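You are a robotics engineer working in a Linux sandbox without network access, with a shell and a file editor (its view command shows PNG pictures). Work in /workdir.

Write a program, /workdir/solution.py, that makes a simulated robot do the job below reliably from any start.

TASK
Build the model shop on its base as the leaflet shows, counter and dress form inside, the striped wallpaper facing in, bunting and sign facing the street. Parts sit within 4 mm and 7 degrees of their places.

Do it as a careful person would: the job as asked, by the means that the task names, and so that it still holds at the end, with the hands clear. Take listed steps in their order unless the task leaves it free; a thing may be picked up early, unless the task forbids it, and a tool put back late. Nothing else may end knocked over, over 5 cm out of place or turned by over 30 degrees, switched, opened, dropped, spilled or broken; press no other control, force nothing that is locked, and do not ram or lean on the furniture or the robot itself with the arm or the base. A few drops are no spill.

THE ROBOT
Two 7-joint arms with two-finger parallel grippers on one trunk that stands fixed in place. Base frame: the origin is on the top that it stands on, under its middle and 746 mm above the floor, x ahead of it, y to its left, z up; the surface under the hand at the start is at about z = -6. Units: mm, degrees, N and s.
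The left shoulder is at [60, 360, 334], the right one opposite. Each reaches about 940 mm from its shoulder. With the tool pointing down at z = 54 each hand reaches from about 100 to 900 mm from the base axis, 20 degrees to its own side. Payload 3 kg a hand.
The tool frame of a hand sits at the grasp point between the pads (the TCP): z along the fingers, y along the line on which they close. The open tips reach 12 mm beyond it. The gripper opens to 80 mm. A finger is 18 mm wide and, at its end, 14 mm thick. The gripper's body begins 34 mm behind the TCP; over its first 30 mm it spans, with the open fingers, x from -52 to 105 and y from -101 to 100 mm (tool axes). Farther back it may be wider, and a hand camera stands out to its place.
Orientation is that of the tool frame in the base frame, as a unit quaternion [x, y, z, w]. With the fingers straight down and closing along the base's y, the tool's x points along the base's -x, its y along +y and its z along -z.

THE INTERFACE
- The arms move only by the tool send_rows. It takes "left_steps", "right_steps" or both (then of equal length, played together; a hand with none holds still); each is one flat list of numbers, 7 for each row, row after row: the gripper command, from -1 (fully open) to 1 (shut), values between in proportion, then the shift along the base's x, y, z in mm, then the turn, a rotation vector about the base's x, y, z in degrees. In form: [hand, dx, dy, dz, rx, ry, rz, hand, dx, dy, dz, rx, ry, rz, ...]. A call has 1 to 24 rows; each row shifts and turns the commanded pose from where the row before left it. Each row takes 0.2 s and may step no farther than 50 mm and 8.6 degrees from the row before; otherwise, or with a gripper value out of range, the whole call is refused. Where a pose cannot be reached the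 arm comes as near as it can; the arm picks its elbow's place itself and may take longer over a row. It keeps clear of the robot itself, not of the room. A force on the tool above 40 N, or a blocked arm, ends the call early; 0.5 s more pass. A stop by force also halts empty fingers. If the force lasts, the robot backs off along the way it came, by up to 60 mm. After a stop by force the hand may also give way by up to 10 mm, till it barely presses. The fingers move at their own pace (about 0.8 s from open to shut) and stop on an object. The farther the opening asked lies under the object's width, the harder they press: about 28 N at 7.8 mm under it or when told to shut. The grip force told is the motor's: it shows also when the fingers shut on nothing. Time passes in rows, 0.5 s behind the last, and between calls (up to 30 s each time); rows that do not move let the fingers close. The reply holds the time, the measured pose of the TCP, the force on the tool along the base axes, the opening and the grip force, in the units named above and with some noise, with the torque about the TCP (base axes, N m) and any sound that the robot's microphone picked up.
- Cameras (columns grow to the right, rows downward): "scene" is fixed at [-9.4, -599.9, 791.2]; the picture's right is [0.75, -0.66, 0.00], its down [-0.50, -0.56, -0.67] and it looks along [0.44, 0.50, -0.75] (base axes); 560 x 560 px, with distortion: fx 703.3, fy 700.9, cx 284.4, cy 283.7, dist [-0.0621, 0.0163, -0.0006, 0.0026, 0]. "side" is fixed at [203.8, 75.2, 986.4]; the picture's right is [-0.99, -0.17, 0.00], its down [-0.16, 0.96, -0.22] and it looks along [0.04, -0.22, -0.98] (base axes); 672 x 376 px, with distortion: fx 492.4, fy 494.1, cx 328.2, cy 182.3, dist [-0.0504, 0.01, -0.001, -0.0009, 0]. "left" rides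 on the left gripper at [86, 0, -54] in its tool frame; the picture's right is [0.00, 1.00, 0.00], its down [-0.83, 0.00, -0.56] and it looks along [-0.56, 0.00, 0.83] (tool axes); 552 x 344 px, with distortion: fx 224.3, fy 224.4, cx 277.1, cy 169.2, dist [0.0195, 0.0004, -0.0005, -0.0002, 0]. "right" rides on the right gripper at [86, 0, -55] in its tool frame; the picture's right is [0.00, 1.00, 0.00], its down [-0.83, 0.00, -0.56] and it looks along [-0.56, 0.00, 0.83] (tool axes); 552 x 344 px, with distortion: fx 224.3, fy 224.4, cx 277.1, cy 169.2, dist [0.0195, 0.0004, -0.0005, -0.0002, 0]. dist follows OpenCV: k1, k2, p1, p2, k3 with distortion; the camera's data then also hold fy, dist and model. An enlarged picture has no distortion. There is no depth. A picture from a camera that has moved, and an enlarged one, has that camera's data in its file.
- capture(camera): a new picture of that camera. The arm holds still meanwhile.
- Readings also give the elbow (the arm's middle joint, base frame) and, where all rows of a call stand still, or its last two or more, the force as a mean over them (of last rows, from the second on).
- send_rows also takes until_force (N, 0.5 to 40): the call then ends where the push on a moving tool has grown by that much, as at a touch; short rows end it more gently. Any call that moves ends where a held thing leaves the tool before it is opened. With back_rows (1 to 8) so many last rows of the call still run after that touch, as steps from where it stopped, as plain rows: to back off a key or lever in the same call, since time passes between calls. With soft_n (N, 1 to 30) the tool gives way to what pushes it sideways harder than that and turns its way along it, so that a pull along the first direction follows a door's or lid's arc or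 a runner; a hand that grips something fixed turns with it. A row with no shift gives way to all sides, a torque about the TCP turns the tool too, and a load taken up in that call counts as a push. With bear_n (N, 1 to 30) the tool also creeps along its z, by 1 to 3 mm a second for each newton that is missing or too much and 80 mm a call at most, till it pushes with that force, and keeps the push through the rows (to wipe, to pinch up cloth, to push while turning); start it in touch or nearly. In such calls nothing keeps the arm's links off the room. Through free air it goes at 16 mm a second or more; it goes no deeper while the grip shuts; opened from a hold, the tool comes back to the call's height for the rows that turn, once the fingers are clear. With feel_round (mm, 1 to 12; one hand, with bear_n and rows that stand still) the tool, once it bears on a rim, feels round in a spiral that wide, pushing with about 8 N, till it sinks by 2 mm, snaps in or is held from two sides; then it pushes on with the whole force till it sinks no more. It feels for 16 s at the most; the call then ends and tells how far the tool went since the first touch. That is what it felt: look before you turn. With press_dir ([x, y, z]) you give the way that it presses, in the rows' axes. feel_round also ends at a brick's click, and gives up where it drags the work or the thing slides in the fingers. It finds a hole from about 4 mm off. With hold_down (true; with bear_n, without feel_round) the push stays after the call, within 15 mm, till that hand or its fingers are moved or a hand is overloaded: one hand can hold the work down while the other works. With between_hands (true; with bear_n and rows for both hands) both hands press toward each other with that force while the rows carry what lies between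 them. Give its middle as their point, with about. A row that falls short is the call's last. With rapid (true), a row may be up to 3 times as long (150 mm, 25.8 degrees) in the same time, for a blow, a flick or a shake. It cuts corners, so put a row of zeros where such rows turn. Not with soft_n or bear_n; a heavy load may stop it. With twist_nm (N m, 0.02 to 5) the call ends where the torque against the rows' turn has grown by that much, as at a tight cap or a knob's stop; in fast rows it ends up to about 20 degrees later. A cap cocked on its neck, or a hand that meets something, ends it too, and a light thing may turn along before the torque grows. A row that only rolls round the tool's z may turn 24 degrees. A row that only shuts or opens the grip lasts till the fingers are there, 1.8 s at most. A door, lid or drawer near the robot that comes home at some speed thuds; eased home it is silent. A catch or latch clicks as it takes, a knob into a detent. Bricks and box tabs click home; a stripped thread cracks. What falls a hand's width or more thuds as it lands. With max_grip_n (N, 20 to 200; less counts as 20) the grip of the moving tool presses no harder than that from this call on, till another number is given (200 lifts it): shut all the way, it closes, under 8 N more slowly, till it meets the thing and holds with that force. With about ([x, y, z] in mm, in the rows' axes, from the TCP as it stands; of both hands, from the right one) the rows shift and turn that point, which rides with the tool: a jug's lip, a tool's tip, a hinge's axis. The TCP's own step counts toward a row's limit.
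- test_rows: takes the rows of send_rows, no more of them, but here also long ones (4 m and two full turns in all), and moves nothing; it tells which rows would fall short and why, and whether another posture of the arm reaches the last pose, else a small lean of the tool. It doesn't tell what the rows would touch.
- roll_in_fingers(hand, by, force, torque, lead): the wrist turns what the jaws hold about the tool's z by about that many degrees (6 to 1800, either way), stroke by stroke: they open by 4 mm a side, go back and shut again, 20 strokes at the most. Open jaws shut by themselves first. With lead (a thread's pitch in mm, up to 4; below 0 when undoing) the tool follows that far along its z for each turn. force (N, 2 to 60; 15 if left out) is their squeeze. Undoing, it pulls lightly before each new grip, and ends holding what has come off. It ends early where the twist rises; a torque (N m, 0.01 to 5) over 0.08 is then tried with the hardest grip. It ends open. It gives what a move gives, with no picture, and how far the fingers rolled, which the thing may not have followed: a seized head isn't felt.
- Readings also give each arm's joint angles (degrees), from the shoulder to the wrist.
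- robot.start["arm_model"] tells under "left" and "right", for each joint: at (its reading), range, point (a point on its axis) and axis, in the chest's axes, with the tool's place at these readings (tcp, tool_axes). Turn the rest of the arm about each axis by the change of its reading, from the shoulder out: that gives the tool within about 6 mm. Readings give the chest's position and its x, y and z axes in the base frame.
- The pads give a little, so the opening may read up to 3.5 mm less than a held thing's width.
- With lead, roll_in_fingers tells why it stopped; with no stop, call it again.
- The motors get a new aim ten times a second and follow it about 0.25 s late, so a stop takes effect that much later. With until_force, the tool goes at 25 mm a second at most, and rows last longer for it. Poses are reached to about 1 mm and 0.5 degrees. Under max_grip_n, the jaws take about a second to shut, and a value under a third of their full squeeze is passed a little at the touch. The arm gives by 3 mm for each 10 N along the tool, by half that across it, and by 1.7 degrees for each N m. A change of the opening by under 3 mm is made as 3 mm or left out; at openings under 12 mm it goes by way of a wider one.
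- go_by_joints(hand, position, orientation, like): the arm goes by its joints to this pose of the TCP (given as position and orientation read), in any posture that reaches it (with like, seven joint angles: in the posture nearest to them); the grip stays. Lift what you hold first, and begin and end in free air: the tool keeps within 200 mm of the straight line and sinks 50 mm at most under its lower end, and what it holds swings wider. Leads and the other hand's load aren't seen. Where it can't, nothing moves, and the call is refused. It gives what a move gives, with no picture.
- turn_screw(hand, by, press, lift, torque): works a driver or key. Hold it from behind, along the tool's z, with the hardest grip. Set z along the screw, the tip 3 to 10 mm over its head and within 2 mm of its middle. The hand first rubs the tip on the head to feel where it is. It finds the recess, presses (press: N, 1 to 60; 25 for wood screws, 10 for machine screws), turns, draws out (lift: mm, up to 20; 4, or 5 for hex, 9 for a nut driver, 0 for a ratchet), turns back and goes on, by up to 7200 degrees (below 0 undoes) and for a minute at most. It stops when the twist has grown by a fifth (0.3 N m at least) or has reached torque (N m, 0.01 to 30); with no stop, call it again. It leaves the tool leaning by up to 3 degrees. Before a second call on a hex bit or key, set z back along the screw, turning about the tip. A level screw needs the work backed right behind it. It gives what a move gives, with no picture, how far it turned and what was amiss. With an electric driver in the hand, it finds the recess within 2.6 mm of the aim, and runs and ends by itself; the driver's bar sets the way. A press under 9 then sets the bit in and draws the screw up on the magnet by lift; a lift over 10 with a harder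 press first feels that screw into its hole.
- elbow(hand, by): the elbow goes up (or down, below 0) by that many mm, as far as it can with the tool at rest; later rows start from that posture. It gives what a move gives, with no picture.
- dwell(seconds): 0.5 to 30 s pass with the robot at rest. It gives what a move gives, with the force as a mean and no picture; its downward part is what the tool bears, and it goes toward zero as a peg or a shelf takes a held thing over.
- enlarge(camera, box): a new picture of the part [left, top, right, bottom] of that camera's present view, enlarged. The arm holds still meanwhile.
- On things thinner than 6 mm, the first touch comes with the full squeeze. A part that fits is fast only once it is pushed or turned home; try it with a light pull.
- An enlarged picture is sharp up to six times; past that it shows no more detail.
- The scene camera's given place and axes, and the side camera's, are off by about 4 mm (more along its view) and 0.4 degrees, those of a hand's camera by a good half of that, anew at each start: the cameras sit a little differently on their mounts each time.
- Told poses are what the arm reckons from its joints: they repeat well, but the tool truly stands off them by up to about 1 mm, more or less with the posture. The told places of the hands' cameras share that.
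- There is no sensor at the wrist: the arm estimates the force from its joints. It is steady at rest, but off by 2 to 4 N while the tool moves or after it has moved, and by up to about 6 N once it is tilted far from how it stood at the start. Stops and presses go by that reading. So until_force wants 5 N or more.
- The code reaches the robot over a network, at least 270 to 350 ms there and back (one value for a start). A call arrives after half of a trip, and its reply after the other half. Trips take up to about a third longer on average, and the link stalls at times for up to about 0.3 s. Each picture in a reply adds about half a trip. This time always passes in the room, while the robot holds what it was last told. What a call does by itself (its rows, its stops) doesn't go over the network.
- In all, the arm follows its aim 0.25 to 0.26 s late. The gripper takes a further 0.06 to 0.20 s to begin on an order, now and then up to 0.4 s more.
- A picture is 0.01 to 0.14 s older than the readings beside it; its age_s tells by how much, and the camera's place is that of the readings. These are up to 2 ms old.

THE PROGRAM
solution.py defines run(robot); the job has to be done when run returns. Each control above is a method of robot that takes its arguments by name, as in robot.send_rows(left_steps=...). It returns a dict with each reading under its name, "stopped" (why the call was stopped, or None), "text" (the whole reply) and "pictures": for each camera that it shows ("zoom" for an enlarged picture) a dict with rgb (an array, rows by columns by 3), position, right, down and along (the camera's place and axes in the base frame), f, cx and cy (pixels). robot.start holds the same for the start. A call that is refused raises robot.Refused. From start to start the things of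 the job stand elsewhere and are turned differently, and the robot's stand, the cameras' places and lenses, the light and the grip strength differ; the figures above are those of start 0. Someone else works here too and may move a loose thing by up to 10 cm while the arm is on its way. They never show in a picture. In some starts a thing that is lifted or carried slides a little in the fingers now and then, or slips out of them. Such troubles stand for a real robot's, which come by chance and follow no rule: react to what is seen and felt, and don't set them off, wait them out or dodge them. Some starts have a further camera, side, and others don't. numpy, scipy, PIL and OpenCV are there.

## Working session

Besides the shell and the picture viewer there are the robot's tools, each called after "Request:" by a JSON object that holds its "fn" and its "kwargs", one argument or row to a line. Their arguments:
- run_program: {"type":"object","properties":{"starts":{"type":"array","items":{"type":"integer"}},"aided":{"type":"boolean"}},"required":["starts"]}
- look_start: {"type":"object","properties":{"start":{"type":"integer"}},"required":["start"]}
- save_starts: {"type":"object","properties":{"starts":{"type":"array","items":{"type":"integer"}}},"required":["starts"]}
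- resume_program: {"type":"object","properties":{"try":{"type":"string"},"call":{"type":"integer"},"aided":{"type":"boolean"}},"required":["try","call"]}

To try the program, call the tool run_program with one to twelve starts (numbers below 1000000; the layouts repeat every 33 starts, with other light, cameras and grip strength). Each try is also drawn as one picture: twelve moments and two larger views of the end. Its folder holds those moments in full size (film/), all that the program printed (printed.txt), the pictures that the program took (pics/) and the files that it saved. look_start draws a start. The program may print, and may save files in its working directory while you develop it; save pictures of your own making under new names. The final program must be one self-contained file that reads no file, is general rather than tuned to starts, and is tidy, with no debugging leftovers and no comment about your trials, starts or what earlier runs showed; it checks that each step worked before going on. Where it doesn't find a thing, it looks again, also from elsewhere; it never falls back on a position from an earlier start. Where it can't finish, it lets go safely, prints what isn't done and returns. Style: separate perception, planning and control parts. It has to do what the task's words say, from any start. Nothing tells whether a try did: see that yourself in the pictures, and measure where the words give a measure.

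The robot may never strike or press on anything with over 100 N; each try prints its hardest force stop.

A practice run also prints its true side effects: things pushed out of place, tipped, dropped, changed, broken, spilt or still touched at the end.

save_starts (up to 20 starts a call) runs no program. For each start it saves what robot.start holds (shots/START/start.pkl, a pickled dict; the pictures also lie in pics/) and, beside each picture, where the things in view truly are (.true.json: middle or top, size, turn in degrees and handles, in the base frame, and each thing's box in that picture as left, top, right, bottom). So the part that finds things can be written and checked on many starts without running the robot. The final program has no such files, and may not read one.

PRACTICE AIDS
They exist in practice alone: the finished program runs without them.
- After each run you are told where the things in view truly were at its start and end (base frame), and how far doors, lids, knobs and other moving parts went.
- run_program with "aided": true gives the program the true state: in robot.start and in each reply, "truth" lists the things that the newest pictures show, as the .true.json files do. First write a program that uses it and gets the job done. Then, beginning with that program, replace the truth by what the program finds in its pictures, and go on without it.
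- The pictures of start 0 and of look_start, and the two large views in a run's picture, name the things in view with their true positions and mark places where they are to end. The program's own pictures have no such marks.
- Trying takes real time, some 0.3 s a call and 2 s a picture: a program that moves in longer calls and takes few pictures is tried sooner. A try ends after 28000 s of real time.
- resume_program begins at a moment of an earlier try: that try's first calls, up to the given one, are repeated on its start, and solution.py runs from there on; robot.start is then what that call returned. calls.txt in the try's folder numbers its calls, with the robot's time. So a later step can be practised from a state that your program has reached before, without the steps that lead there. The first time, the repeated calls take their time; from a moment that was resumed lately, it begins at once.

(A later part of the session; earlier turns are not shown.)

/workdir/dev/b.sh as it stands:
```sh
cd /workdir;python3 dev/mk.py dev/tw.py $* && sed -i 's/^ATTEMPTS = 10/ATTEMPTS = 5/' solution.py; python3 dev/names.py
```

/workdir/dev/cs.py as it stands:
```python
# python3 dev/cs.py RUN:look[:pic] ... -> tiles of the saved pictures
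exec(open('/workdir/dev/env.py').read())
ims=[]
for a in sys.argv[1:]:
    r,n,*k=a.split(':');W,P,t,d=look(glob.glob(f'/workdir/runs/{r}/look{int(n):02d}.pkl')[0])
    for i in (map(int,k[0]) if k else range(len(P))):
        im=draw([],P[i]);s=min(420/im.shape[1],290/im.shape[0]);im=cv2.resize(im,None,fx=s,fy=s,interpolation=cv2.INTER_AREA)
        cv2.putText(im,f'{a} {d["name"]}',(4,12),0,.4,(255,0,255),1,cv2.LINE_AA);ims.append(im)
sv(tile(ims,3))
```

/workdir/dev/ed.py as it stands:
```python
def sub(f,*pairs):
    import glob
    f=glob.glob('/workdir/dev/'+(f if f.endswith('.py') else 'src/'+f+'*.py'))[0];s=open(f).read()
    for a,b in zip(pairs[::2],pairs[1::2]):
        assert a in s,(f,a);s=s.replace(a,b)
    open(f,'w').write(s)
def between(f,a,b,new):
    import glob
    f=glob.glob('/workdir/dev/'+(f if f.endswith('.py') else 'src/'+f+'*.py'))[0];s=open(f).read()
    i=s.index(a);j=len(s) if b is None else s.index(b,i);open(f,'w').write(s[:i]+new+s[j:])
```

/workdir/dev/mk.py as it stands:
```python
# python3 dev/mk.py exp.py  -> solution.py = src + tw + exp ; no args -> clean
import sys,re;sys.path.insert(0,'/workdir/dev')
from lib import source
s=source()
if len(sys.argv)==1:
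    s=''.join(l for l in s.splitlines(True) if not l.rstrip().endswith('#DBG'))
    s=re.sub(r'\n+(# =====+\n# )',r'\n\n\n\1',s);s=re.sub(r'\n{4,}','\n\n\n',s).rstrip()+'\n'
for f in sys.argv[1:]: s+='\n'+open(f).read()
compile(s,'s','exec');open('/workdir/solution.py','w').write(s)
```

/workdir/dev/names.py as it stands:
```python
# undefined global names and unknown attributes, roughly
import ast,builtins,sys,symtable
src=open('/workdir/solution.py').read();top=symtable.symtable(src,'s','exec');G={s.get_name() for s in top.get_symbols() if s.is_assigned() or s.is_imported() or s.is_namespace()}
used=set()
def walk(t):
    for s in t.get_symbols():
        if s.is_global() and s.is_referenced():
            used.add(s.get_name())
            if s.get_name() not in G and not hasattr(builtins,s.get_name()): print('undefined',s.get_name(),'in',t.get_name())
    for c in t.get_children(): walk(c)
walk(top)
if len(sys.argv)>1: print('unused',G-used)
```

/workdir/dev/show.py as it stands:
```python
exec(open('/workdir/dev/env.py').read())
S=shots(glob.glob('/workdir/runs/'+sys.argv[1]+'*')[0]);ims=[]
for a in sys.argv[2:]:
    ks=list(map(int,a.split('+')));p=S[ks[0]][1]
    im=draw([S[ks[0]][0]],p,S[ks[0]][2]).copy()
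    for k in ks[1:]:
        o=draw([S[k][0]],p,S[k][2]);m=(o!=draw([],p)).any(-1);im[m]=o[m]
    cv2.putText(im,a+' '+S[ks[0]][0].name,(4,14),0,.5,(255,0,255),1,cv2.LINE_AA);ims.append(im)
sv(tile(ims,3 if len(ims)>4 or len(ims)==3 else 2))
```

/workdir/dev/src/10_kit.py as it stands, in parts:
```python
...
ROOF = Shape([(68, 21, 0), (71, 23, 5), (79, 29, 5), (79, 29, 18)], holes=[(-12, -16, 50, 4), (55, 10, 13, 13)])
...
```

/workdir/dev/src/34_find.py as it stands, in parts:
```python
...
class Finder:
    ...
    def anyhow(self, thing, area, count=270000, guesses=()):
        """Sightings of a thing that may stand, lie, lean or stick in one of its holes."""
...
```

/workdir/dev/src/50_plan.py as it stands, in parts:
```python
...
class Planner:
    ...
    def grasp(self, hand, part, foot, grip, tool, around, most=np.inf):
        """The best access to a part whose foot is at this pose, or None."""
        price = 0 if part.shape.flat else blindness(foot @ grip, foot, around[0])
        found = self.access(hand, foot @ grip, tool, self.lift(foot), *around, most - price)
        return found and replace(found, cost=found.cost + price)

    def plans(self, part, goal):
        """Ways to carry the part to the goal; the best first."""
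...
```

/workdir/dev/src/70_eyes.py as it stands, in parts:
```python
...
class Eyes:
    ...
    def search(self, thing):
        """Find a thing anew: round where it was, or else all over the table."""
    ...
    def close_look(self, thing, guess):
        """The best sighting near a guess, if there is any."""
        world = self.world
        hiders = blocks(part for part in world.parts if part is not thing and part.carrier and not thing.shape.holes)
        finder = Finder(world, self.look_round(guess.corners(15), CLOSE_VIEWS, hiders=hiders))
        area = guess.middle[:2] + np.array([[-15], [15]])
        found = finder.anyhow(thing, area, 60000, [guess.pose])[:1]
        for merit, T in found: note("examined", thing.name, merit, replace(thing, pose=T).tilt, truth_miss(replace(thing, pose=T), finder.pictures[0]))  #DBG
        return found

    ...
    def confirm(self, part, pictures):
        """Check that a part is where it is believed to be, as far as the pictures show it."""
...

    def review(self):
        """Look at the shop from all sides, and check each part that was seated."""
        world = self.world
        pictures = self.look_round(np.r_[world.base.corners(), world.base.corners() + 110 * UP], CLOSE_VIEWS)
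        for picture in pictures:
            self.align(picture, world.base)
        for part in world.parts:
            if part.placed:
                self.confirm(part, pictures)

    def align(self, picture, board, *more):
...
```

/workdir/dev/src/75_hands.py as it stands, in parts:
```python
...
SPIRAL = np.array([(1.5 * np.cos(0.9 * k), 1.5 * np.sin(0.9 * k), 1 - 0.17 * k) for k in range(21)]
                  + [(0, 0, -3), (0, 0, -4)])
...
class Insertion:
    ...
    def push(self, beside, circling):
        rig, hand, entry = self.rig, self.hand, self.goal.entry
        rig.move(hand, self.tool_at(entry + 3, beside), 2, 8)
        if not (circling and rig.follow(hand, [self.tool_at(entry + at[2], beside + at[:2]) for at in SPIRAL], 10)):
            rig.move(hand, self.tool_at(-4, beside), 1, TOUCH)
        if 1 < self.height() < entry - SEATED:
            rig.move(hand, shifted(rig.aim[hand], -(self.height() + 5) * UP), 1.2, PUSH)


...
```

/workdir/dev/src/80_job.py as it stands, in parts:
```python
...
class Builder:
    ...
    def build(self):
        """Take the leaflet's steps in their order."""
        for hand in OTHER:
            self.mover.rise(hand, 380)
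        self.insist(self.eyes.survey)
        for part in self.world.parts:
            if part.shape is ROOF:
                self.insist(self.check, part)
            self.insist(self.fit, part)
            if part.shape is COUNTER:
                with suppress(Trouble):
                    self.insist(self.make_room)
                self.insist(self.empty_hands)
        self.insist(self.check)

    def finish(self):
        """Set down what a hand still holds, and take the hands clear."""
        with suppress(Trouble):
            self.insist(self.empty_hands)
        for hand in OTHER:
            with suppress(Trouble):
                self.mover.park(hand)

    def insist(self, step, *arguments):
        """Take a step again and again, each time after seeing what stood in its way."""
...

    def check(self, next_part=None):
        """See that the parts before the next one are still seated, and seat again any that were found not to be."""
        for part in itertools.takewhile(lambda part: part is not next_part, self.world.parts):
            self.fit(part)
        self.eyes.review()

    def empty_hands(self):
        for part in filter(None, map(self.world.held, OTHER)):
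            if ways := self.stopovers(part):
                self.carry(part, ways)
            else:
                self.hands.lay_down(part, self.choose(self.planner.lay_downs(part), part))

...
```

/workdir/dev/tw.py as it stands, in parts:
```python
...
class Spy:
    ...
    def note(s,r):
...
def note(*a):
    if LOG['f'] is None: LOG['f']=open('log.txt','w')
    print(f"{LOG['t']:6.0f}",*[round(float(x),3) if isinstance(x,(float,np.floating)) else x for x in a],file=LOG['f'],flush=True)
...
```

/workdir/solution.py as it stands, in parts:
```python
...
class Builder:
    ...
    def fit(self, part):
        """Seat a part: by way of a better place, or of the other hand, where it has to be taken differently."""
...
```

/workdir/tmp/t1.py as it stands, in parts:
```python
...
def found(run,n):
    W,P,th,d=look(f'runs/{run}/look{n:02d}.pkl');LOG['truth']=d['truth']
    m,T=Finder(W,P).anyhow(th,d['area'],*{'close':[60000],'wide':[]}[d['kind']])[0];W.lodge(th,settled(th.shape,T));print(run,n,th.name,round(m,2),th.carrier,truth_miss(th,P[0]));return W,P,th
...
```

```bash
cd /workdir && python3 dev/show.py 039_start28 196 && cp tmp/m.png tmp/m1.png; python3 dev/cs.py 039_start28:9 039_start28:19; grep -h "confirm" runs/03[5-9]*/log.txt | awk '{n=$3; if($4 !~ /^[-0-9]/) n=$3" "$4; print n, $NF}' | sort | awk '{v=$NF; $NF=""; a[$0]=a[$0]" "sprintf("%.2f",v)} END{for(k in a) print k, a[k]}' | cut -c1-330
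```

```text
window   -1.00 -1.00 -1.00 -1.00 -1.00 -1.00 0.36 0.56 0.67 0.68 0.73 0.77 0.79 0.84 0.85 0.85 0.86 0.86 0.86 0.89 0.90 0.92 0.93 0.93 0.93 0.94 0.94 0.95 0.95 0.96 0.96 0.96 0.97 0.97 0.97 0.98 1.00 1.00 1.00 1.00
stand   -1.00 -1.00 -1.00 -1.00 -1.00 -1.00 -1.00 -1.00 -1.00 -1.00 -1.00 -1.00 -1.00 -1.00 -1.00 -1.00 -1.00 -1.00 -1.00 -1.00 -1.00 -1.00 -1.00 -1.00 0.72 0.76 0.76 0.77 0.77 0.78 0.79 0.80 0.81 0.82 0.83 0.83 0.85 0.85 0.87
roof   0.80 0.80 0.90 0.92 0.92 0.96 0.96 0.96 0.97 0.97 0.97 0.98 0.98 0.98 0.99 0.99 0.99 0.99 1.00 1.00 1.00 1.00 1.00 1.00 1.00 1.00 1.00 1.00 1.00 1.00 1.00
left wall   -1.00 -1.00 -1.00 -1.00 -1.00 -1.00 -1.00 -1.00 -1.00 -1.00 -1.00 -1.00 -1.00 -1.00 -1.00 -1.00 0.81 0.85 0.86 0.90 0.91 0.91 0.91 0.94 0.96 0.97 0.97 0.97 0.97 0.98 0.98 0.98 0.99 1.00 1.00 1.00 1.00 1.00
middle pot   0.58 0.61 0.63 0.63 0.67 0.69 0.69 0.70 0.75 0.75 0.76 0.76 0.78 0.79 0.79 0.79 0.80 0.81 0.81 0.82 0.84 0.84 0.85 0.87 0.88 0.93
left pot   0.61 0.62 0.62 0.64 0.66 0.66 0.67 0.67 0.67 0.68 0.70 0.70 0.71 0.71 0.72 0.72 0.73 0.76 0.79 0.81 0.82 0.82 0.82 0.84 0.84 0.86 0.88
gate   -1.00 -1.00 -1.00 -1.00 -1.00 -1.00 0.54 0.70 0.73 0.81 0.85 0.86 0.90 0.92 0.94 0.94 0.95 0.95 0.96 0.96 0.96 0.97 0.97 0.97 0.97 0.97 0.98 0.98 0.98 0.98 0.98 1.00 1.00 1.00 1.00 1.00 1.00 1.00
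chimney   -1.00 0.65 0.70 0.77 0.77 0.78 0.79 0.79 0.80 0.81 0.81 0.82 0.82 0.82 0.83 0.85 0.85 0.85 0.86 0.87 0.87 0.89 0.89 0.90 0.90 0.95 1.00
long wall   -1.00 -1.00 -1.00 -1.00 -1.00 -1.00 -1.00 0.74 0.82 0.83 0.84 0.86 0.86 0.89 0.89 0.89 0.90 0.90 0.91 0.91 0.93 0.93 0.94 0.94 0.95 0.95 0.95 0.96 0.96 0.96 0.97 0.98 0.98 0.98 1.00 1.00 1.00 1.00
counter   -1.00 -1.00 -1.00 -1.00 -1.00 -1.00 -1.00 -1.00 -1.00 -1.00 -1.00 -1.00 0.62 0.70 0.76 0.78 0.80 0.83 0.84 0.85 0.85 0.86 0.86 0.87 0.87 0.87 0.88 0.88 0.88 0.89 0.90 0.92 0.94 0.94 0.95 0.95 0.95 1.00 1.00 1.00
right wall   -1.00 -1.00 -1.00 -1.00 -1.00 -1.00 -1.00 -1.00 -1.00 -1.00 -1.00 -1.00 0.77 0.79 0.86 0.86 0.90 0.91 0.91 0.92 0.92 0.93 0.93 0.93 0.93 0.95 0.96 0.97 0.98 0.98 1.00 1.00 1.00 1.00 1.00 1.00 1.00 1.00
sign   0.83 0.87 0.92 0.93 0.93 0.93 0.94 0.95 0.96 0.96 0.96 0.98 0.98 0.99 0.99 1.00 1.00 1.00 1.00 1.00 1.00 1.00 1.00 1.00
lamp   0.66 0.74 0.77 0.77 0.78 0.79 0.79 0.80 0.80 0.80 0.80 0.81 0.85 0.91 0.92 0.97 0.97 0.97 0.98 0.98 0.98 0.98 0.99 1.00
dress form   -1.00 -1.00 -1.00 -1.00 -1.00 -1.00 -1.00 -1.00 -1.00 -1.00 -1.00 -1.00 0.81 0.82 0.82 0.83 0.84 0.84 0.85 0.85 0.86 0.86 0.86 0.87 0.87 0.87 0.89 0.89 0.89 0.89 0.90 0.91 0.91 0.91 0.91 0.91 0.93 0.94 0.94 0.98
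```

View /workdir/tmp/m.png

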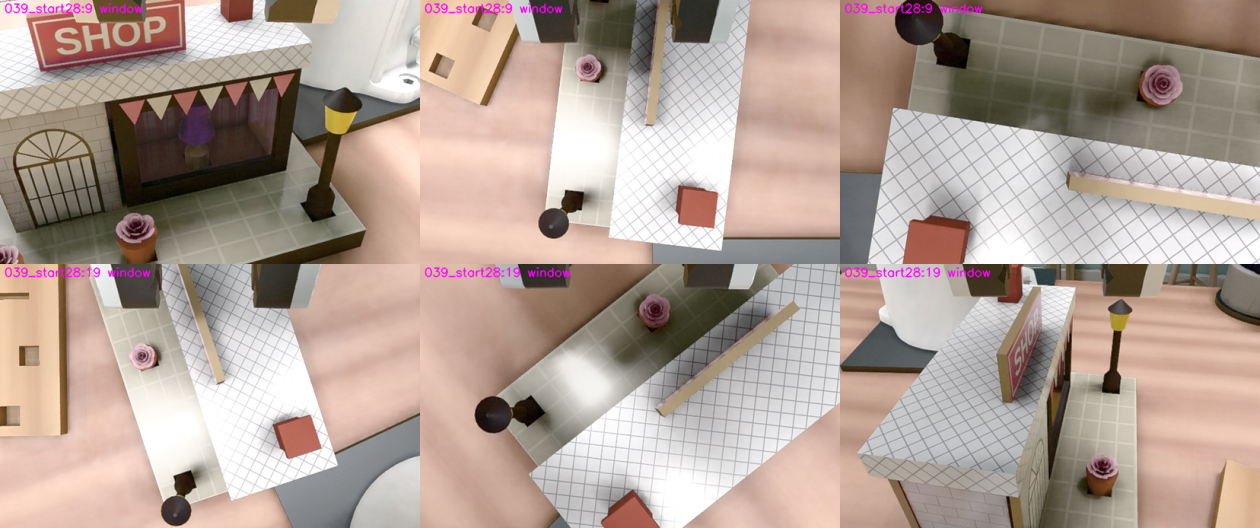

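View /workdir/tmp/m1.png

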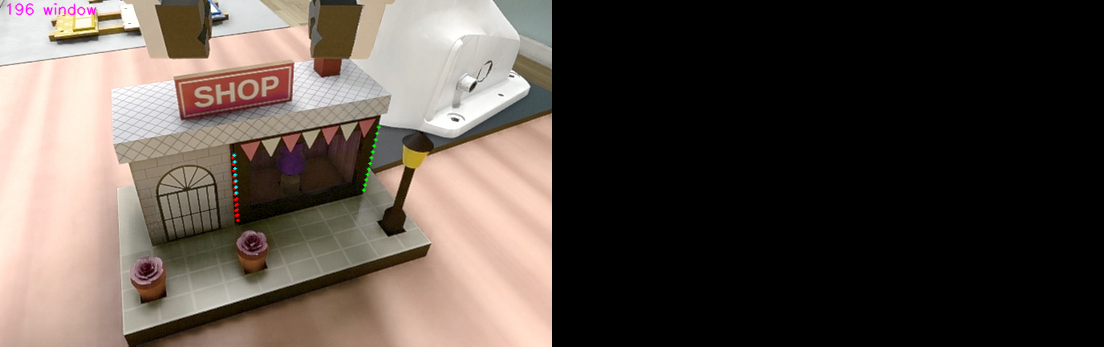

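```bash
cd /workdir && cat > tmp/e.py <<'E'
exec(open('/workdir/dev/ed.py').read())
sub('70','''    def review(self):
        """Look at the shop from all sides, and check each part that was seated."""
''','''    def review(self, parts):
        """Look at the shop from all sides, and check that these parts are seated."""
''','''        for part in world.parts:
            if part.placed:
                self.confirm(part, pictures)
''','''        for part in parts:
            self.confirm(part, pictures)
''','''        """The best sighting near a guess, if there is any."""''','''        """The sightings near a guess."""''',
'''        found = finder.anyhow(thing, area, 60000, [guess.pose])[:1]
        for merit, T in found: note(''','''        found = finder.anyhow(thing, area, 60000, [guess.pose])  #DBG
        for merit, T in found[:1]: note(''','''        return found

    def accept(''','''        return found  #DBG
        return finder.anyhow(thing, area, 60000, [guess.pose])

    def accept(''')
between('80','        for part in self.world.parts:\n            if part.shape is ROOF','    def finish','''        parts = self.world.parts
        roof = parts.index(self.world.things["roof"])
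        self.insist(self.fit, parts[0])
        with suppress(Trouble):
            self.insist(self.make_room)
        self.insist(self.empty_hands)
        for stage in (parts[:roof], parts[roof:]):
            for part in stage:
                self.insist(self.fit, part)
            self.insist(self.check, stage)

''')
between('80','    def check(self','    def empty_hands','''    def check(self, parts):
        """See that the parts are still seated, and seat again any that were found not to be."""
        for part in parts:
            self.fit(part)
        self.eyes.review(parts)

''')
E
python3 tmp/e.py; bash dev/b.sh; grep -n "pushed\|shut\|inspected" runs/039_start29/log.txt | head -12;  sed -n 1,60p runs/039_start29/log.txt | grep -v sighted | cut -c1-170
```

```text
23:   220 shut 18.2 19.248 [-0.2  1.1  0.5]
30:   241 pushed 0 6.0 8.728 [-0.56 -0.38]
34:   248 pushed 1 6.0 11.039 [-2.17  1.3 ]
42:   261 inspected 0.753 [ 0.02  0.7  -0.41] [0.51 0.1  0.01]
44:   271 pushed 2 6.0 9.895 [-2.28  0.26]
48:   277 pushed 3 6.0 10.634 [ 1.06 -1.19]
57:   290 inspected 0.71 [ 0.06  0.96 -0.55] [0.63 0.1  0.01]
59:   300 pushed 4 6.0 10.124 [0.99 1.14]
63:   312 pushed 5 6.0 0.324 [-0.39  0.23]
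71:   340 shut 61.4 62.022 [0.7 1.7 1.2]
77:   355 inspected 0.926 [ 0.02  0.01 -0.03] [ 0.01 -0.11  0.04]
80:   376 pushed 0 6.0 0.237 [ 0.63 -0.24]
    34 suspected [-2.2 -3.3  3.6] tilt 0 !!! tool [ 3.9 -3.3 -1.8]
    91   saved 1 cal
    91   shares [0.21, 0.24, 0.22, 0.98, 0.98, 0.98, 0.98] [-5.9, -3.9, -3.4, 13.4, 13.4, 13.4, 13.4]
    91 calibrated right 6 1.069 [-0.94 -0.88  5.32  0.08  0.   -0.04] [-0.3 -0.  -1. ] tilt 0
   125   saved 2 cal
   125   shares [0.98] [13.3]
   125 calibrated left 6 1.069 [-0.28 -2.28  2.65  0.23 -0.17  0.02] [-1.2  0.9 -0.8] tilt 0
   172   saved 3 close
   172 examined left pot 1.096 0.0 [-1.1  0.6 -1.3] tilt 0
   172   saved 4 survey
   172 ==== counter right 1.621 lean -12.0 to base
   211   fit 001_counter 0.89/61 [-0.69  0.4  -0.28 -0.03  0.05  0.88] true-est [-0.2 -0.2  0.1] tilt 0
   214   fit 002_counter 0.73/126 [-0.22  0.07  0.35 -0.05  0.07 -0.1 ] true-est [ 0.  -0.3 -0.5] tilt 0
   217   fit 003_counter 0.92/130 [ 0.07  0.18  0.25 -0.05  0.05 -0.06] true-est [-0.  -0.5 -0.4] tilt 0
   220 shut 18.2 19.248 [-0.2  1.1  0.5]
   220 lift
   226   fit 004_counter 0.95/53 [ 0.87  0.22  0.26  0.08  0.93 -0.01] true-est [-0.1  0.2 -0.9] tilt 0
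   226   fit 005_base 1.00/456 [-0.75  0.51  0.04 -0.02 -0.01  0.08] true-est [-0.4  0.4 -0.9] tilt 0
   236   fit 006_counter 0.98/53 [ 0.    0.01 -0.03  0.02  0.17  0.03] true-est [ 0.1 -0.4 -0.4] tilt 1
   236   fit 007_base 1.00/233 [-0.08  0.65  0.2   0.06 -0.01  0.03] true-est [-0.3 -0.3 -1. ] tilt 0
   241   REPLY send_rows ['stopped in row 7 (right hand): the f']
   241 pushed 0 6.0 8.728 [-0.56 -0.38]
   243   fit 008_counter 0.91/53 [-0.76 -0.02  1.19 -0.04 -0.65 -0.11] true-est [ 0.1 -0.2 -1.7] tilt 1
   243   fit 009_base 1.00/258 [-0.14 -0.03  0.21  0.04  0.    0.02] true-est [-0.2 -0.3 -1. ] tilt 0
   248   REPLY send_rows ['stopped in row 6 (right hand): the f']
   248 pushed 1 6.0 11.039 [-2.17  1.3 ]
   250   fit 010_counter 0.90/53 [ 0.28  0.03 -0.53  0.01  0.63 -0.08] true-est [-0.1  0.2 -1.1] tilt 0
   250   fit 011_base 1.00/271 [ 0.14  0.29  0.34  0.06  0.   -0.03] true-est [ 0.7 -0.6 -1.2] tilt 0
   256   aligned [ 0.94 -1.34  0.24  0.07  0.   -0.11] 0.913
   261   aligned [ 1.46 -1.3  -0.25  0.05 -0.08 -0.06] 0.965
   261   fit 012_counter 0.72/178 [ 0.46 -0.04 -0.41  0.12 -0.51  0.01  0.22 -0.03  0.19 -0.23 -0.16  0.14] true-est [-0.2 -0.4 -0.7] tilt 0
   261   fit 013_counter 0.72/178 [ 0.46 -0.04 -0.41  0.12 -0.51  0.01  0.22 -0.03  0.19 -0.23 -0.16  0.14] true-est [-0.2 -0.4 -0.7] tilt 0
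   261   fit 014_counter 0.72/178 [ 0.46 -0.04 -0.41  0.12 -0.51  0.01  0.22 -0.03  0.19 -0.23 -0.16  0.14] true-est [-0.2 -0.4 -0.7] tilt 0
   261 inspected 0.753 [ 0.02  0.7  -0.41] [0.51 0.1  0.01]
   271   REPLY send_rows ['stopped in row 6 (right hand): the f']
   271 pushed 2 6.0 9.895 [-2.28  0.26]
   273   fit 015_counter 0.93/53 [-0.44  0.02  0.45 -0.02  0.43 -0.01] true-est [ 0.4 -0.7 -0.9] tilt 0
   273   fit 016_base 1.00/268 [-0.35  0.81  0.06  0.05  0.02  0.1 ] true-est [ 0.  -0.4 -0.9] tilt 0
   277   REPLY send_rows ['stopped in row 2 (right hand): the f']
   277 pushed 3 6.0 10.634 [ 1.06 -1.19]
   279   fit 017_counter 0.90/53 [-0.19  0.05  0.35 -0.   -0.19 -0.03] true-est [ 0.5 -0.3 -1.9] tilt 1
   279   fit 018_base 1.00/262 [ 0.19 -0.03  0.2   0.08 -0.   -0.01] true-est [-0.2 -0.3 -1. ] tilt 0
   285   aligned [ 1.21 -1.3   0.22  0.06 -0.   -0.07] 0.928
   288 GO off 8.054 None [ 12.  -2.  40. 148.  80.  -8. -99.] [4.4, -1.9, 48.1, 147.0, 84.5, -7.7, -103.3]
   290   aligned [ 1.07 -1.38 -0.11  0.04 -0.06 -0.07] 0.961
   290   fit 019_counter 0.73/179 [ 0.68 -0.08 -0.56  0.13 -0.62  0.    0.13  0.01  0.3  -0.24  0.    0.19] true-est [ 0.4 -1.1 -1.3] tilt 1
   290   fit 020_counter 0.73/179 [ 0.68 -0.08 -0.56  0.13 -0.62  0.    0.13  0.01  0.3  -0.24  0.    0.19] true-est [ 0.4 -1.1 -1.3] tilt 1
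   290   fit 021_counter 0.73/179 [ 0.68 -0.08 -0.56  0.13 -0.62  0.    0.13  0.01  0.3  -0.24  0.    0.19] true-est [ 0.4 -1.1 -1.3] tilt 1
   290 inspected 0.71 [ 0.06  0.96 -0.55] [0.63 0.1  0.01]
   300   REPLY send_rows ['stopped in row 3 (right hand): the f']
   300 pushed 4 6.0 10.124 [0.99 1.14]
   302   fit 022_counter 0.94/53 [-0.12  0.04 -0.28  0.07  1.34  0.01] true-est [ 0.7 -0.7 -0.6] tilt 1
```

```bash
cd /workdir && cat > tmp/a.py <<'E'
import glob,re
for f in sorted(glob.glob('/workdir/runs/03[3-9]*/log.txt')):
    L=open(f).read().split('\n');name='';out=[]
    for i,l in enumerate(L):
        w=l.split()
        if len(w)>2 and w[1]=='====': name=w[2]
        if len(w)>2 and w[1]=='pushed' and w[2]!='0':
            j=i-1;rows=[]
            while 'REPLY' in L[j]: rows.insert(0,re.search(r'row (\d+)',L[j])[1] if 'row' in L[j] else '?');j-=1
            out.append(f"{name}{w[2]}:r{'/'.join(rows)}>{float(w[4]):.1f}")
    if out: print(f.split('/')[-2],*out)
E
python3 tmp/a.py
```

```text
033_start10 counter1:r14>8.4 counter2:r7>8.2 counter3:r5>1.0 long1:r8>0.5 right1:r9>-0.4 chimney1:r9>-0.1 lamp1:r23>9.6 lamp2:r7>0.4 left1:r14>7.5 left2:r6>-0.1 middle1:r20>6.3 middle2:r6>-0.4
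033_start11 counter1:r7>0.3 long1:r8>0.1 middle1:r9>-0.2
033_start12 stand1:r8>-0.3 long1:r8>-0.1 middle1:r7>-0.0
033_start13 counter1:r7>1.0 gate1:r6>0.1
033_start18 counter1:r8>-0.0 stand1:r6>-0.1 window1:r5>0.2 lamp1:r19>9.5 lamp2:r7>-0.0 left1:r8>-0.2 middle1:r7>-0.5
034_start15 long1:r4>12.9 long2:r3>7.6 long3:r23>7.4 long4:r23>8.0 long5:r3>7.7 long1:r8>0.0 window1:r5/5>1.6 middle1:r8>-0.2
034_start16 long1:r9>-0.1 left1:r7>0.2 chimney1:r8>-0.1 lamp1:r6/6>2.2 left1:r7>-0.9 middle1:r8>-0.5
034_start17 left1:r8>0.3 window1:r5/7>5.5 window2:r4/8>3.5 window3:r5/8>3.5 window4:r7>0.9 gate1:r7>-0.1 chimney1:r19>8.5 chimney2:r6>-0.1 left1:r5/5>1.0
034_start19 counter1:r7>-0.3 long1:r6/8>3.7 long2:r9>0.1 left1:r9>0.0 right1:r9>-0.3
035_start21 long1:r7>0.1 left1:r6>0.3 right1:r8>-0.4 chimney1:r8>0.4 sign1:r7>-0.5 middle1:r8>-0.5
035_start22 counter1:r9>-0.3 stand1:r11>8.3 stand2:r8>-0.8 dress1:r21>13.1 dress2:r21>13.2 dress3:r23>13.0 dress4:r23>12.3 dress5:r11>-0.2 long1:r6>0.1 left1:r6>8.3 left2:r6>0.1 chimney1:r9>-0.3 middle1:r8>-0.1
035_start23 right1:r3>9.0 right2:r23>9.1 right3:r6>9.1 right4:r23>9.1 right5:r10>-0.2 window1:r9>-0.3 chimney1:r10>0.3 sign1:r9>-0.1
035_start24 counter1:r9>-0.3 stand1:r10>-0.5
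035_start25 counter1:r8>0.2 sign1:r7>-0.3
035_start26 counter1:r8>0.6 long1:r7>0.1 right1:r7>0.1 window1:r9>-0.2 gate1:r7>0.4 left1:r10>-0.5
037_start24 gate1:r8>0.3 chimney1:r9>0.3
037_start27 counter1:r9>-0.1
039_start24 stand1:r10>-0.4 left1:r7>-0.1 middle1:r9>-0.3
039_start28 counter1:r20>7.6 counter2:r11>8.2 counter3:r7>0.1 stand1:r9>-0.2 left1:r7>0.1 window1:r8>-0.2 gate1:r9>-0.0
039_start29 counter1:r6>11.0 counter2:r6>9.9 counter3:r2>10.6 counter4:r3>10.1 counter5:r7>0.3 gate1:r8>0.6 chimney1:r9>0.1 sign1:r9>0.1 lamp1:r23>11.1 lamp2:r10>-0.2
039_start30 stand1:r16>8.4 stand2:r7>0.1 long1:r7>0.3 left1:r8>0.0 right1:r7>-0.2 window1:r8>0.0 chimney1:r7>0.5
039_start31 left1:r7>-0.0 sign1:r6>0.0 middle1:r8>-0.3
039_start32 counter1:r8>0.3 dress1:r19>0.1 left1:r8>-0.1 lamp1:r23>10.3 lamp2:r6>0.8 left1:r8>-0.1 middle1:r8>-0.1
```

```bash
cd /workdir && cat > tmp/e.py <<'E'
exec(open('/workdir/dev/ed.py').read())
sub('75','for at in SPIRAL], 10)','for at in SPIRAL], 14)')
E
python3 tmp/e.py; bash dev/b.sh; df -h /workdir | tail -1
```

```text
/dev/vda        252G  9.9G   72G  13% /
```

Request:
{"fn": "run_program", "kwargs": {
  "starts": [86,67,71,73,81,82],
  "aided": true
}}

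```text
start 86: the program ran to its end; ended at 1335 s after 756 calls; force stops 0; side effects: none; picture: runs/040_start86/film.png
truly, at the start (base frame, mm): shop base middle [223.0, -132.0, -2.0], turned 48.0 degrees; shop counter middle [390.0, -273.0, 6.0], turned 153.0 degrees; dress form stand middle [411.0, -160.0, 12.0], turned -166.0 degrees; dress form middle [311.0, -334.0, 7.0], turned -179.0 degrees; long shop wall middle [371.0, 140.0, 34.0], turned -89.0 degrees; short shop wall middle [240.0, 182.0, 34.0], turned -89.0 degrees; short shop wall middle [284.0, 96.0, 34.0], turned -89.0 degrees; gate panel middle [283.0, 178.0, 34.0], turned -89.0 degrees; window panel middle [327.0, 140.0, 34.0], turned -89.0 degrees; shop roof middle [420.0, -45.0, 0.0], turned -77.0 degrees; shop sign middle [196.0, 172.0, 12.0], turned -89.0 degrees; chimney middle [364.0, -135.0, 7.0], turned -75.0 degrees; rose pot middle [173.0, -278.0, 6.0], turned -4.0 degrees; rose pot middle [438.0, -195.0, 6.0], turned 80.0 degrees; street lamp middle [197.0, 95.0, 37.0], turned -89.0 degrees; shop leaflet middle [688.0, -105.0, 121.0], turned -91.0 degrees
truly, at the end (base frame, mm): shop base middle [222.0, -132.0, -2.0], turned 48.0 degrees; shop counter middle [184.0, -137.0, 11.0], turned 48.0 degrees; dress form stand middle [225.0, -99.0, 17.0], turned 113.0 degrees; dress form middle [225.0, -100.0, 40.0], turned 135.0 degrees; long shop wall middle [187.0, -102.0, 34.0], turned 48.0 degrees; short shop wall middle [159.0, -171.0, 34.0], turned -42.0 degrees; short shop wall middle [253.0, -65.0, 34.0], turned 139.0 degrees; gate panel middle [193.0, -169.0, 34.0], turned 48.0 degrees; window panel middle [242.0, -114.0, 34.0], turned 48.0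 degrees; shop roof middle [207.0, -118.0, 76.0], turned 49.0 degrees; shop sign middle [211.0, -137.0, 92.0], turned 48.0 degrees; chimney middle [234.0, -72.0, 92.0], turned -41.0 degrees; rose pot middle [198.0, -212.0, 11.0], turned -80.0 degrees; rose pot middle [236.0, -169.0, 11.0], turned -19.0 degrees; street lamp middle [300.0, -100.0, 37.0], turned -131.0 degrees; spacer strip middle [282.0, -697.0, 3.0], turned 6.0 degrees
BAD [] 0

start 67: the program ran to its end; ended at 1009 s after 624 calls; force stops 0; side effects: none; picture: runs/040_start67/film.png
truly, at the start (base frame, mm): shop base middle [267.0, -363.0, 3.0], turned -80.0 degrees; shop counter middle [275.0, -586.0, 11.0], turned -174.0 degrees; dress form stand middle [530.0, -143.0, 17.0], turned 101.0 degrees; dress form middle [58.0, -593.0, 12.0], turned 22.0 degrees; long shop wall middle [325.0, -159.0, 39.0], turned -109.0 degrees; short shop wall middle [218.0, -78.0, 39.0], turned -109.0 degrees; short shop wall middle [231.0, -172.0, 39.0], turned -109.0 degrees; gate panel middle [256.0, -96.0, 39.0], turned -109.0 degrees; window panel middle [285.0, -146.0, 39.0], turned -109.0 degrees; shop roof middle [444.0, -457.0, 5.0], turned -106.0 degrees; shop sign middle [175.0, -74.0, 17.0], turned -109.0 degrees; chimney middle [62.0, -540.0, 12.0], turned 158.0 degrees; rose pot middle [242.0, -524.0, 11.0], turned -89.0 degrees; rose pot middle [185.0, -532.0, 11.0], turned -172.0 degrees; street lamp middle [151.0, -145.0, 42.0], turned -109.0 degrees; book page middle [160.0, -752.0, 10.0], turned -93.0 degrees
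truly, at the end (base frame, mm): shop base middle [343.0, -314.0, 3.0], turned 36.0 degrees; shop counter middle [306.0, -311.0, 16.0], turned -143.0 degrees; dress form stand middle [354.0, -283.0, 22.0], turned 34.0 degrees; dress form middle [353.0, -283.0, 45.0], turned 108.0 degrees; long shop wall middle [317.0, -278.0, 39.0], turned 36.0 degrees; short shop wall middle [276.0, -338.0, 39.0], turned -54.0 degrees; short shop wall middle [387.0, -257.0, 39.0], turned 126.0 degrees; gate panel middle [309.0, -343.0, 39.0], turned 36.0 degrees; window panel middle [367.0, -301.0, 39.0], turned 36.0 degrees; shop roof middle [331.0, -297.0, 79.0], turned 36.0 degrees; shop sign middle [330.0, -316.0, 95.0], turned 36.0 degrees; chimney middle [367.0, -259.0, 95.0], turned -144.0 degrees; rose pot middle [304.0, -385.0, 16.0], turned -118.0 degrees; rose pot middle [350.0, -351.0, 16.0], turned -180.0 degrees; street lamp middle [424.0, -299.0, 42.0], turned -144.0 degrees; book cover middle [245.0, -757.0, 11.0], turned -93.0 degrees
BAD [] 0

start 71: the program ran to its end; ended at 1164 s after 692 calls; force stops 0; side effects: none; picture: runs/040_start71/film.png
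truly, at the start (base frame, mm): shop base middle [162.0, -187.0, 1.0], turned -33.0 degrees; shop counter middle [283.0, -472.0, 10.0], turned 9.0 degrees; dress form stand middle [365.0, -284.0, 15.0], turned 15.0 degrees; dress form middle [267.0, -363.0, 10.0], turned -152.0 degrees; long shop wall middle [323.0, 19.0, 37.0], turned -124.0 degrees; short shop wall middle [241.0, 126.0, 37.0], turned -124.0 degrees; short shop wall middle [228.0, 31.0, 37.0], turned -124.0 degrees; gate panel middle [273.0, 98.0, 37.0], turned -124.0 degrees; window panel middle [288.0, 43.0, 37.0], turned -124.0 degrees; shop roof middle [364.0, -155.0, 3.0], turned -97.0 degrees; shop sign middle [200.0, 143.0, 15.0], turned -124.0 degrees; chimney middle [311.0, -393.0, 10.0], turned -81.0 degrees; rose pot middle [451.0, -198.0, 9.0], turned 103.0 degrees; rose pot middle [430.0, -56.0, 9.0], turned 30.0 degrees; street lamp middle [157.0, 79.0, 40.0], turned -124.0 degrees; shop leaflet middle [579.0, -205.0, 123.0], turned -91.0 degrees
truly, at the end (base frame, mm): shop base middle [238.0, -166.0, 1.0], turned 70.0 degrees; shop counter middle [205.0, -184.0, 14.0], turned -110.0 degrees; dress form stand middle [229.0, -135.0, 20.0], turned -42.0 degrees; dress form middle [228.0, -135.0, 43.0], turned 139.0 degrees; long shop wall middle [195.0, -151.0, 37.0], turned 70.0 degrees; short shop wall middle [194.0, -225.0, 37.0], turned -20.0 degrees; short shop wall middle [242.0, -94.0, 37.0], turned 160.0 degrees; gate panel middle [225.0, -210.0, 37.0], turned 70.0 degrees; window panel middle [250.0, -142.0, 37.0], turned 70.0 degrees; shop roof middle [217.0, -160.0, 78.0], turned 70.0 degrees; shop sign middle [228.0, -176.0, 94.0], turned 70.0 degrees; chimney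 middle [226.0, -108.0, 94.0], turned -109.0 degrees; rose pot middle [244.0, -248.0, 14.0], turned -61.0 degrees; rose pot middle [264.0, -194.0, 14.0], turned -123.0 degrees; street lamp middle [297.0, -109.0, 40.0], turned -126.0 degrees; book back board middle [294.0, -757.0, 18.0], turned -90.0 degrees
BAD [] 0

start 73: the program ran to its end; ended at 1531 s after 855 calls; force stops 0; side effects: none; picture: runs/040_start73/film.png
truly, at the start (base frame, mm): shop base middle [308.0, -145.0, -2.0], turned -16.0 degrees; shop counter middle [315.0, -405.0, 7.0], turned -170.0 degrees; dress form stand middle [518.0, -65.0, 13.0], turned 163.0 degrees; dress form middle [257.0, -398.0, 8.0], turned 53.0 degrees; long shop wall middle [413.0, 57.0, 37.0], turned -87.0 degrees; short shop wall middle [270.0, 95.0, 37.0], turned -87.0 degrees; short shop wall middle [322.0, 5.0, 37.0], turned -87.0 degrees; gate panel middle [317.0, 93.0, 37.0], turned -87.0 degrees; window panel middle [366.0, 54.0, 37.0], turned -87.0 degrees; shop roof middle [308.0, -334.0, 0.0], turned -9.0 degrees; shop sign middle [224.0, 82.0, 13.0], turned -87.0 degrees; chimney middle [133.0, -250.0, 8.0], turned 25.0 degrees; rose pot middle [433.0, -267.0, 6.0], turned 169.0 degrees; rose pot middle [92.0, -247.0, 6.0], turned 66.0 degrees; street lamp middle [229.0, -1.0, 40.0], turned -87.0 degrees; shop leaflet middle [644.0, -178.0, 122.0], turned -98.0 degrees
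truly, at the end (base frame, mm): shop base middle [332.0, -122.0, -2.0], turned -3.0 degrees; shop counter middle [302.0, -94.0, 12.0], turned 178.0 degrees; dress form stand middle [362.0, -103.0, 18.0], turned -88.0 degrees; dress form middle [362.0, -103.0, 44.0], turned 49.0 degrees; long shop wall middle [334.0, -73.0, 37.0], turned -3.0 degrees; short shop wall middle [257.0, -96.0, 37.0], turned -93.0 degrees; short shop wall middle [409.0, -103.0, 37.0], turned 87.0 degrees; gate panel middle [282.0, -123.0, 37.0], turned -3.0 degrees; window panel middle [361.0, -126.0, 37.0], turned -3.0 degrees; shop roof middle [333.0, -99.0, 82.0], turned -3.0 degrees; shop sign middle [320.0, -115.0, 99.0], turned -3.0 degrees; chimney middle [391.0, -91.0, 99.0], turned -3.0 degrees; rose pot middle [312.0, -159.0, 12.0], turned -55.0 degrees; rose pot middle [249.0, -155.0, 12.0], turned -70.0 degrees; street lamp middle [411.0, -165.0, 40.0], turned -123.0 degrees; book back board middle [281.0, -726.0, 13.0], turned -94.0 degrees
BAD [] 0

start 81: the program ran to its end; ended at 1266 s after 723 calls; force stops 0; side effects: none; picture: runs/040_start81/film.png
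truly, at the start (base frame, mm): shop base middle [257.0, -104.0, 6.0], turned -178.0 degrees; shop counter middle [160.0, -229.0, 15.0], turned 163.0 degrees; dress form stand middle [162.0, 260.0, 21.0], turned 155.0 degrees; dress form middle [311.0, -219.0, 15.0], turned 72.0 degrees; long shop wall middle [383.0, 118.0, 44.0], turned -76.0 degrees; short shop wall middle [242.0, 129.0, 44.0], turned -76.0 degrees; short shop wall middle [307.0, 52.0, 44.0], turned -76.0 degrees; gate panel middle [286.0, 135.0, 44.0], turned -76.0 degrees; window panel middle [339.0, 107.0, 44.0], turned -76.0 degrees; shop roof middle [447.0, -113.0, 8.0], turned -82.0 degrees; shop sign middle [201.0, 108.0, 21.0], turned -76.0 degrees; chimney middle [416.0, -301.0, 15.0], turned 43.0 degrees; rose pot middle [259.0, -350.0, 14.0], turned -107.0 degrees; rose pot middle [248.0, -259.0, 14.0], turned -56.0 degrees; street lamp middle [220.0, 31.0, 47.0], turned -76.0 degrees; shop leaflet middle [633.0, -49.0, 128.0], turned -96.0 degrees
truly, at the end (base frame, mm): shop base middle [257.0, -104.0, 6.0], turned -178.0 degrees; shop counter middle [289.0, -129.0, 20.0], turned -178.0 degrees; dress form stand middle [230.0, -126.0, 26.0], turned -13.0 degrees; dress form middle [230.0, -126.0, 50.0], turned 69.0 degrees; long shop wall middle [260.0, -153.0, 44.0], turned -178.0 degrees; short shop wall middle [331.0, -124.0, 44.0], turned 92.0 degrees; short shop wall middle [186.0, -130.0, 44.0], turned -88.0 degrees; gate panel middle [305.0, -100.0, 44.0], turned -177.0 degrees; window panel middle [229.0, -102.0, 44.0], turned -178.0 degrees; shop roof middle [258.0, -126.0, 87.0], turned -178.0 degrees; shop sign middle [269.0, -110.0, 103.0], turned -178.0 degrees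; chimney middle [203.0, -138.0, 103.0], turned 2.0 degrees; rose pot middle [333.0, -65.0, 19.0], turned -73.0 degrees; rose pot middle [274.0, -68.0, 19.0], turned 51.0 degrees; street lamp middle [178.0, -70.0, 47.0], turned 3.0 degrees; spacer strip middle [270.0, -723.0, 11.0], turned 6.0 degrees
BAD [] 0

start 82: the program ran to its end; ended at 1181 s after 693 calls; force stops 0; side effects: none; picture: runs/040_start82/film.png
truly, at the start (base frame, mm): shop base middle [243.0, -352.0, 2.0], turned -15.0 degrees; shop counter middle [172.0, -490.0, 10.0], turned -121.0 degrees; dress form stand middle [526.0, -63.0, 16.0], turned 122.0 degrees; dress form middle [463.0, -448.0, 11.0], turned 171.0 degrees; long shop wall middle [412.0, -43.0, 38.0], turned -82.0 degrees; short shop wall middle [278.0, -18.0, 38.0], turned -82.0 degrees; short shop wall middle [332.0, -97.0, 38.0], turned -82.0 degrees; gate panel middle [321.0, -17.0, 38.0], turned -82.0 degrees; window panel middle [369.0, -49.0, 38.0], turned -82.0 degrees; shop roof middle [511.0, -273.0, 3.0], turned -51.0 degrees; shop sign middle [236.0, -33.0, 16.0], turned -82.0 degrees; chimney middle [274.0, -214.0, 10.0], turned 13.0 degrees; rose pot middle [508.0, -402.0, 9.0], turned -41.0 degrees; rose pot middle [468.0, -75.0, 9.0], turned 173.0 degrees; street lamp middle [247.0, -109.0, 41.0], turned -82.0 degrees; book page middle [476.0, -642.0, 8.0], turned -84.0 degrees
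truly, at the end (base frame, mm): shop base middle [345.0, -306.0, 2.0], turned 73.0 degrees; shop counter middle [313.0, -326.0, 15.0], turned -107.0 degrees; dress form stand middle [335.0, -274.0, 20.0], turned 141.0 degrees; dress form middle [335.0, -274.0, 44.0], turned -165.0 degrees; long shop wall middle [302.0, -292.0, 38.0], turned 73.0 degrees; short shop wall middle [305.0, -366.0, 38.0], turned -18.0 degrees; short shop wall middle [346.0, -232.0, 38.0], turned 163.0 degrees; gate panel middle [335.0, -351.0, 38.0], turned 72.0 degrees; window panel middle [356.0, -281.0, 38.0], turned 73.0 degrees; shop roof middle [325.0, -298.0, 79.0], turned 73.0 degrees; shop sign middle [336.0, -314.0, 95.0], turned 73.0 degrees; chimney middle [331.0, -245.0, 95.0], turned 72.0 degrees; rose pot middle [373.0, -332.0, 14.0], turned -119.0 degrees; rose pot middle [356.0, -387.0, 14.0], turned -134.0 degrees; street lamp middle [402.0, -245.0, 41.0], turned -62.0 degrees; spacer strip middle [297.0, -759.0, 6.0], turned 6.0 degrees
BAD [] 0
```

```bash
cd /workdir && python3 dev/lg.py '040_*' | grep -v "^ CAL"; cat dev/e_drop.py
```

```text
# 040_start67
831 lamp left 1.3 L0.0: ^846 S [127_lam 0.78/123 (-2,-0,-3 t1)] p1
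924 middle pot right 7.4 L-40.0: ^940 <NOVIEW 2> p0
# 040_start71
# 040_start73
184 counter left 5.7 L-12.0: [002_cou 0.01/140 (81,-14,0 t0)] <counter LOST> w5 c6 E:coun 1.09 t0
747 gate left 1.2 L0.0: ^765 p-0 [088_win 0.41/49]
1022 left pot left 6.9 L40.0: [132_lef 0.83/117 (-1,-3,-2 t0)] ^1039 <left pot has slid in fingers>
1176 middle pot left 6.8 L30.0: ^1199 DROP1221 <middle pot LOST> w9 c10 E:midd 0.98 t83
1280 rescue middle pot left 3.2 19.5 [ 0. 7. -1.]: ^1311
1315 handover middle pot right 9.2:
# 040_start81
250 stand right 2.4 L22.0: ^276 DROP279 <stand LOST> w5 c6 E:stan 0.96 t90
332 rescue stand right 3.6 13.7 [ 0. 7. -2.]: ^360
364 handover stand left 5.5:
746 roof left 2.4 L12.0: [102_roo 0.13/242 (-54,51,0 t0)] <roof LOST> w7 c8 E:roof 1.15 t0
# 040_start82
# 040_start86
769 sign right 5.8 L-12 to roof: ^795 p9 p7 [127_sig 0.85/42 (3,1,-0 t2)] S [129_sig 0.82/160 (3,2,-10 t2)] [130_sig 0.82/160 (3,2,-10 t2)] [131_sig 0.82/160 (3,2,-10 t2)] <sign has slid in fingers>
843 rescue-lay sign: w5 c6 E:sign 0.95 t1 f-0.01 f+0.71
# development: let each part fall once, some seconds after it was lifted
RND=np.random.default_rng();FALL={}
_pick,_check,_insist=Hands.pick,Mover.check_load,Builder.insist
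_shut=Hands.shut
def shut(self,part,plan):
    h=_shut(self,part,plan)
    if part.name not in FALL and plan.goal and part.name in ONLY: FALL[part.name]=LOG['t']+RND.uniform(2.5,10)
    return h
def check_load(self,hand):
    part=self.world.held(hand)
    if part and LOG['t']>FALL.get(part.name,1e9):
        FALL[part.name]=1e9;note('LETGO');self.rig.set_opening(hand,part.hold.width+8);self.rig.set_opening(hand,0)
    return _check(self,hand)
def insist(self,step,*a):
    try: _insist(self,step,*a)
    except Trouble as e:
        if step!=self.fit or a[0].hold or a[0].name in('roof',): raise
        note('GAVEUP',a[0].name);HOOK('stuck',self.eyes,[],a[0],None);SKIP.append(a[0].name)
_fit=Builder.fit
SKIP=[]
def fit(self,part):
    if part.name not in SKIP and part.support not in SKIP: _fit(self,part)
Hands.shut,Mover.check_load,Builder.insist,Builder.fit=shut,check_load,insist,fit
ONLY=[p.name for p in kit_parts()]
```

```bash
cd /workdir && bash dev/b.sh dev/e_drop.py
```

```text
(no output)
```

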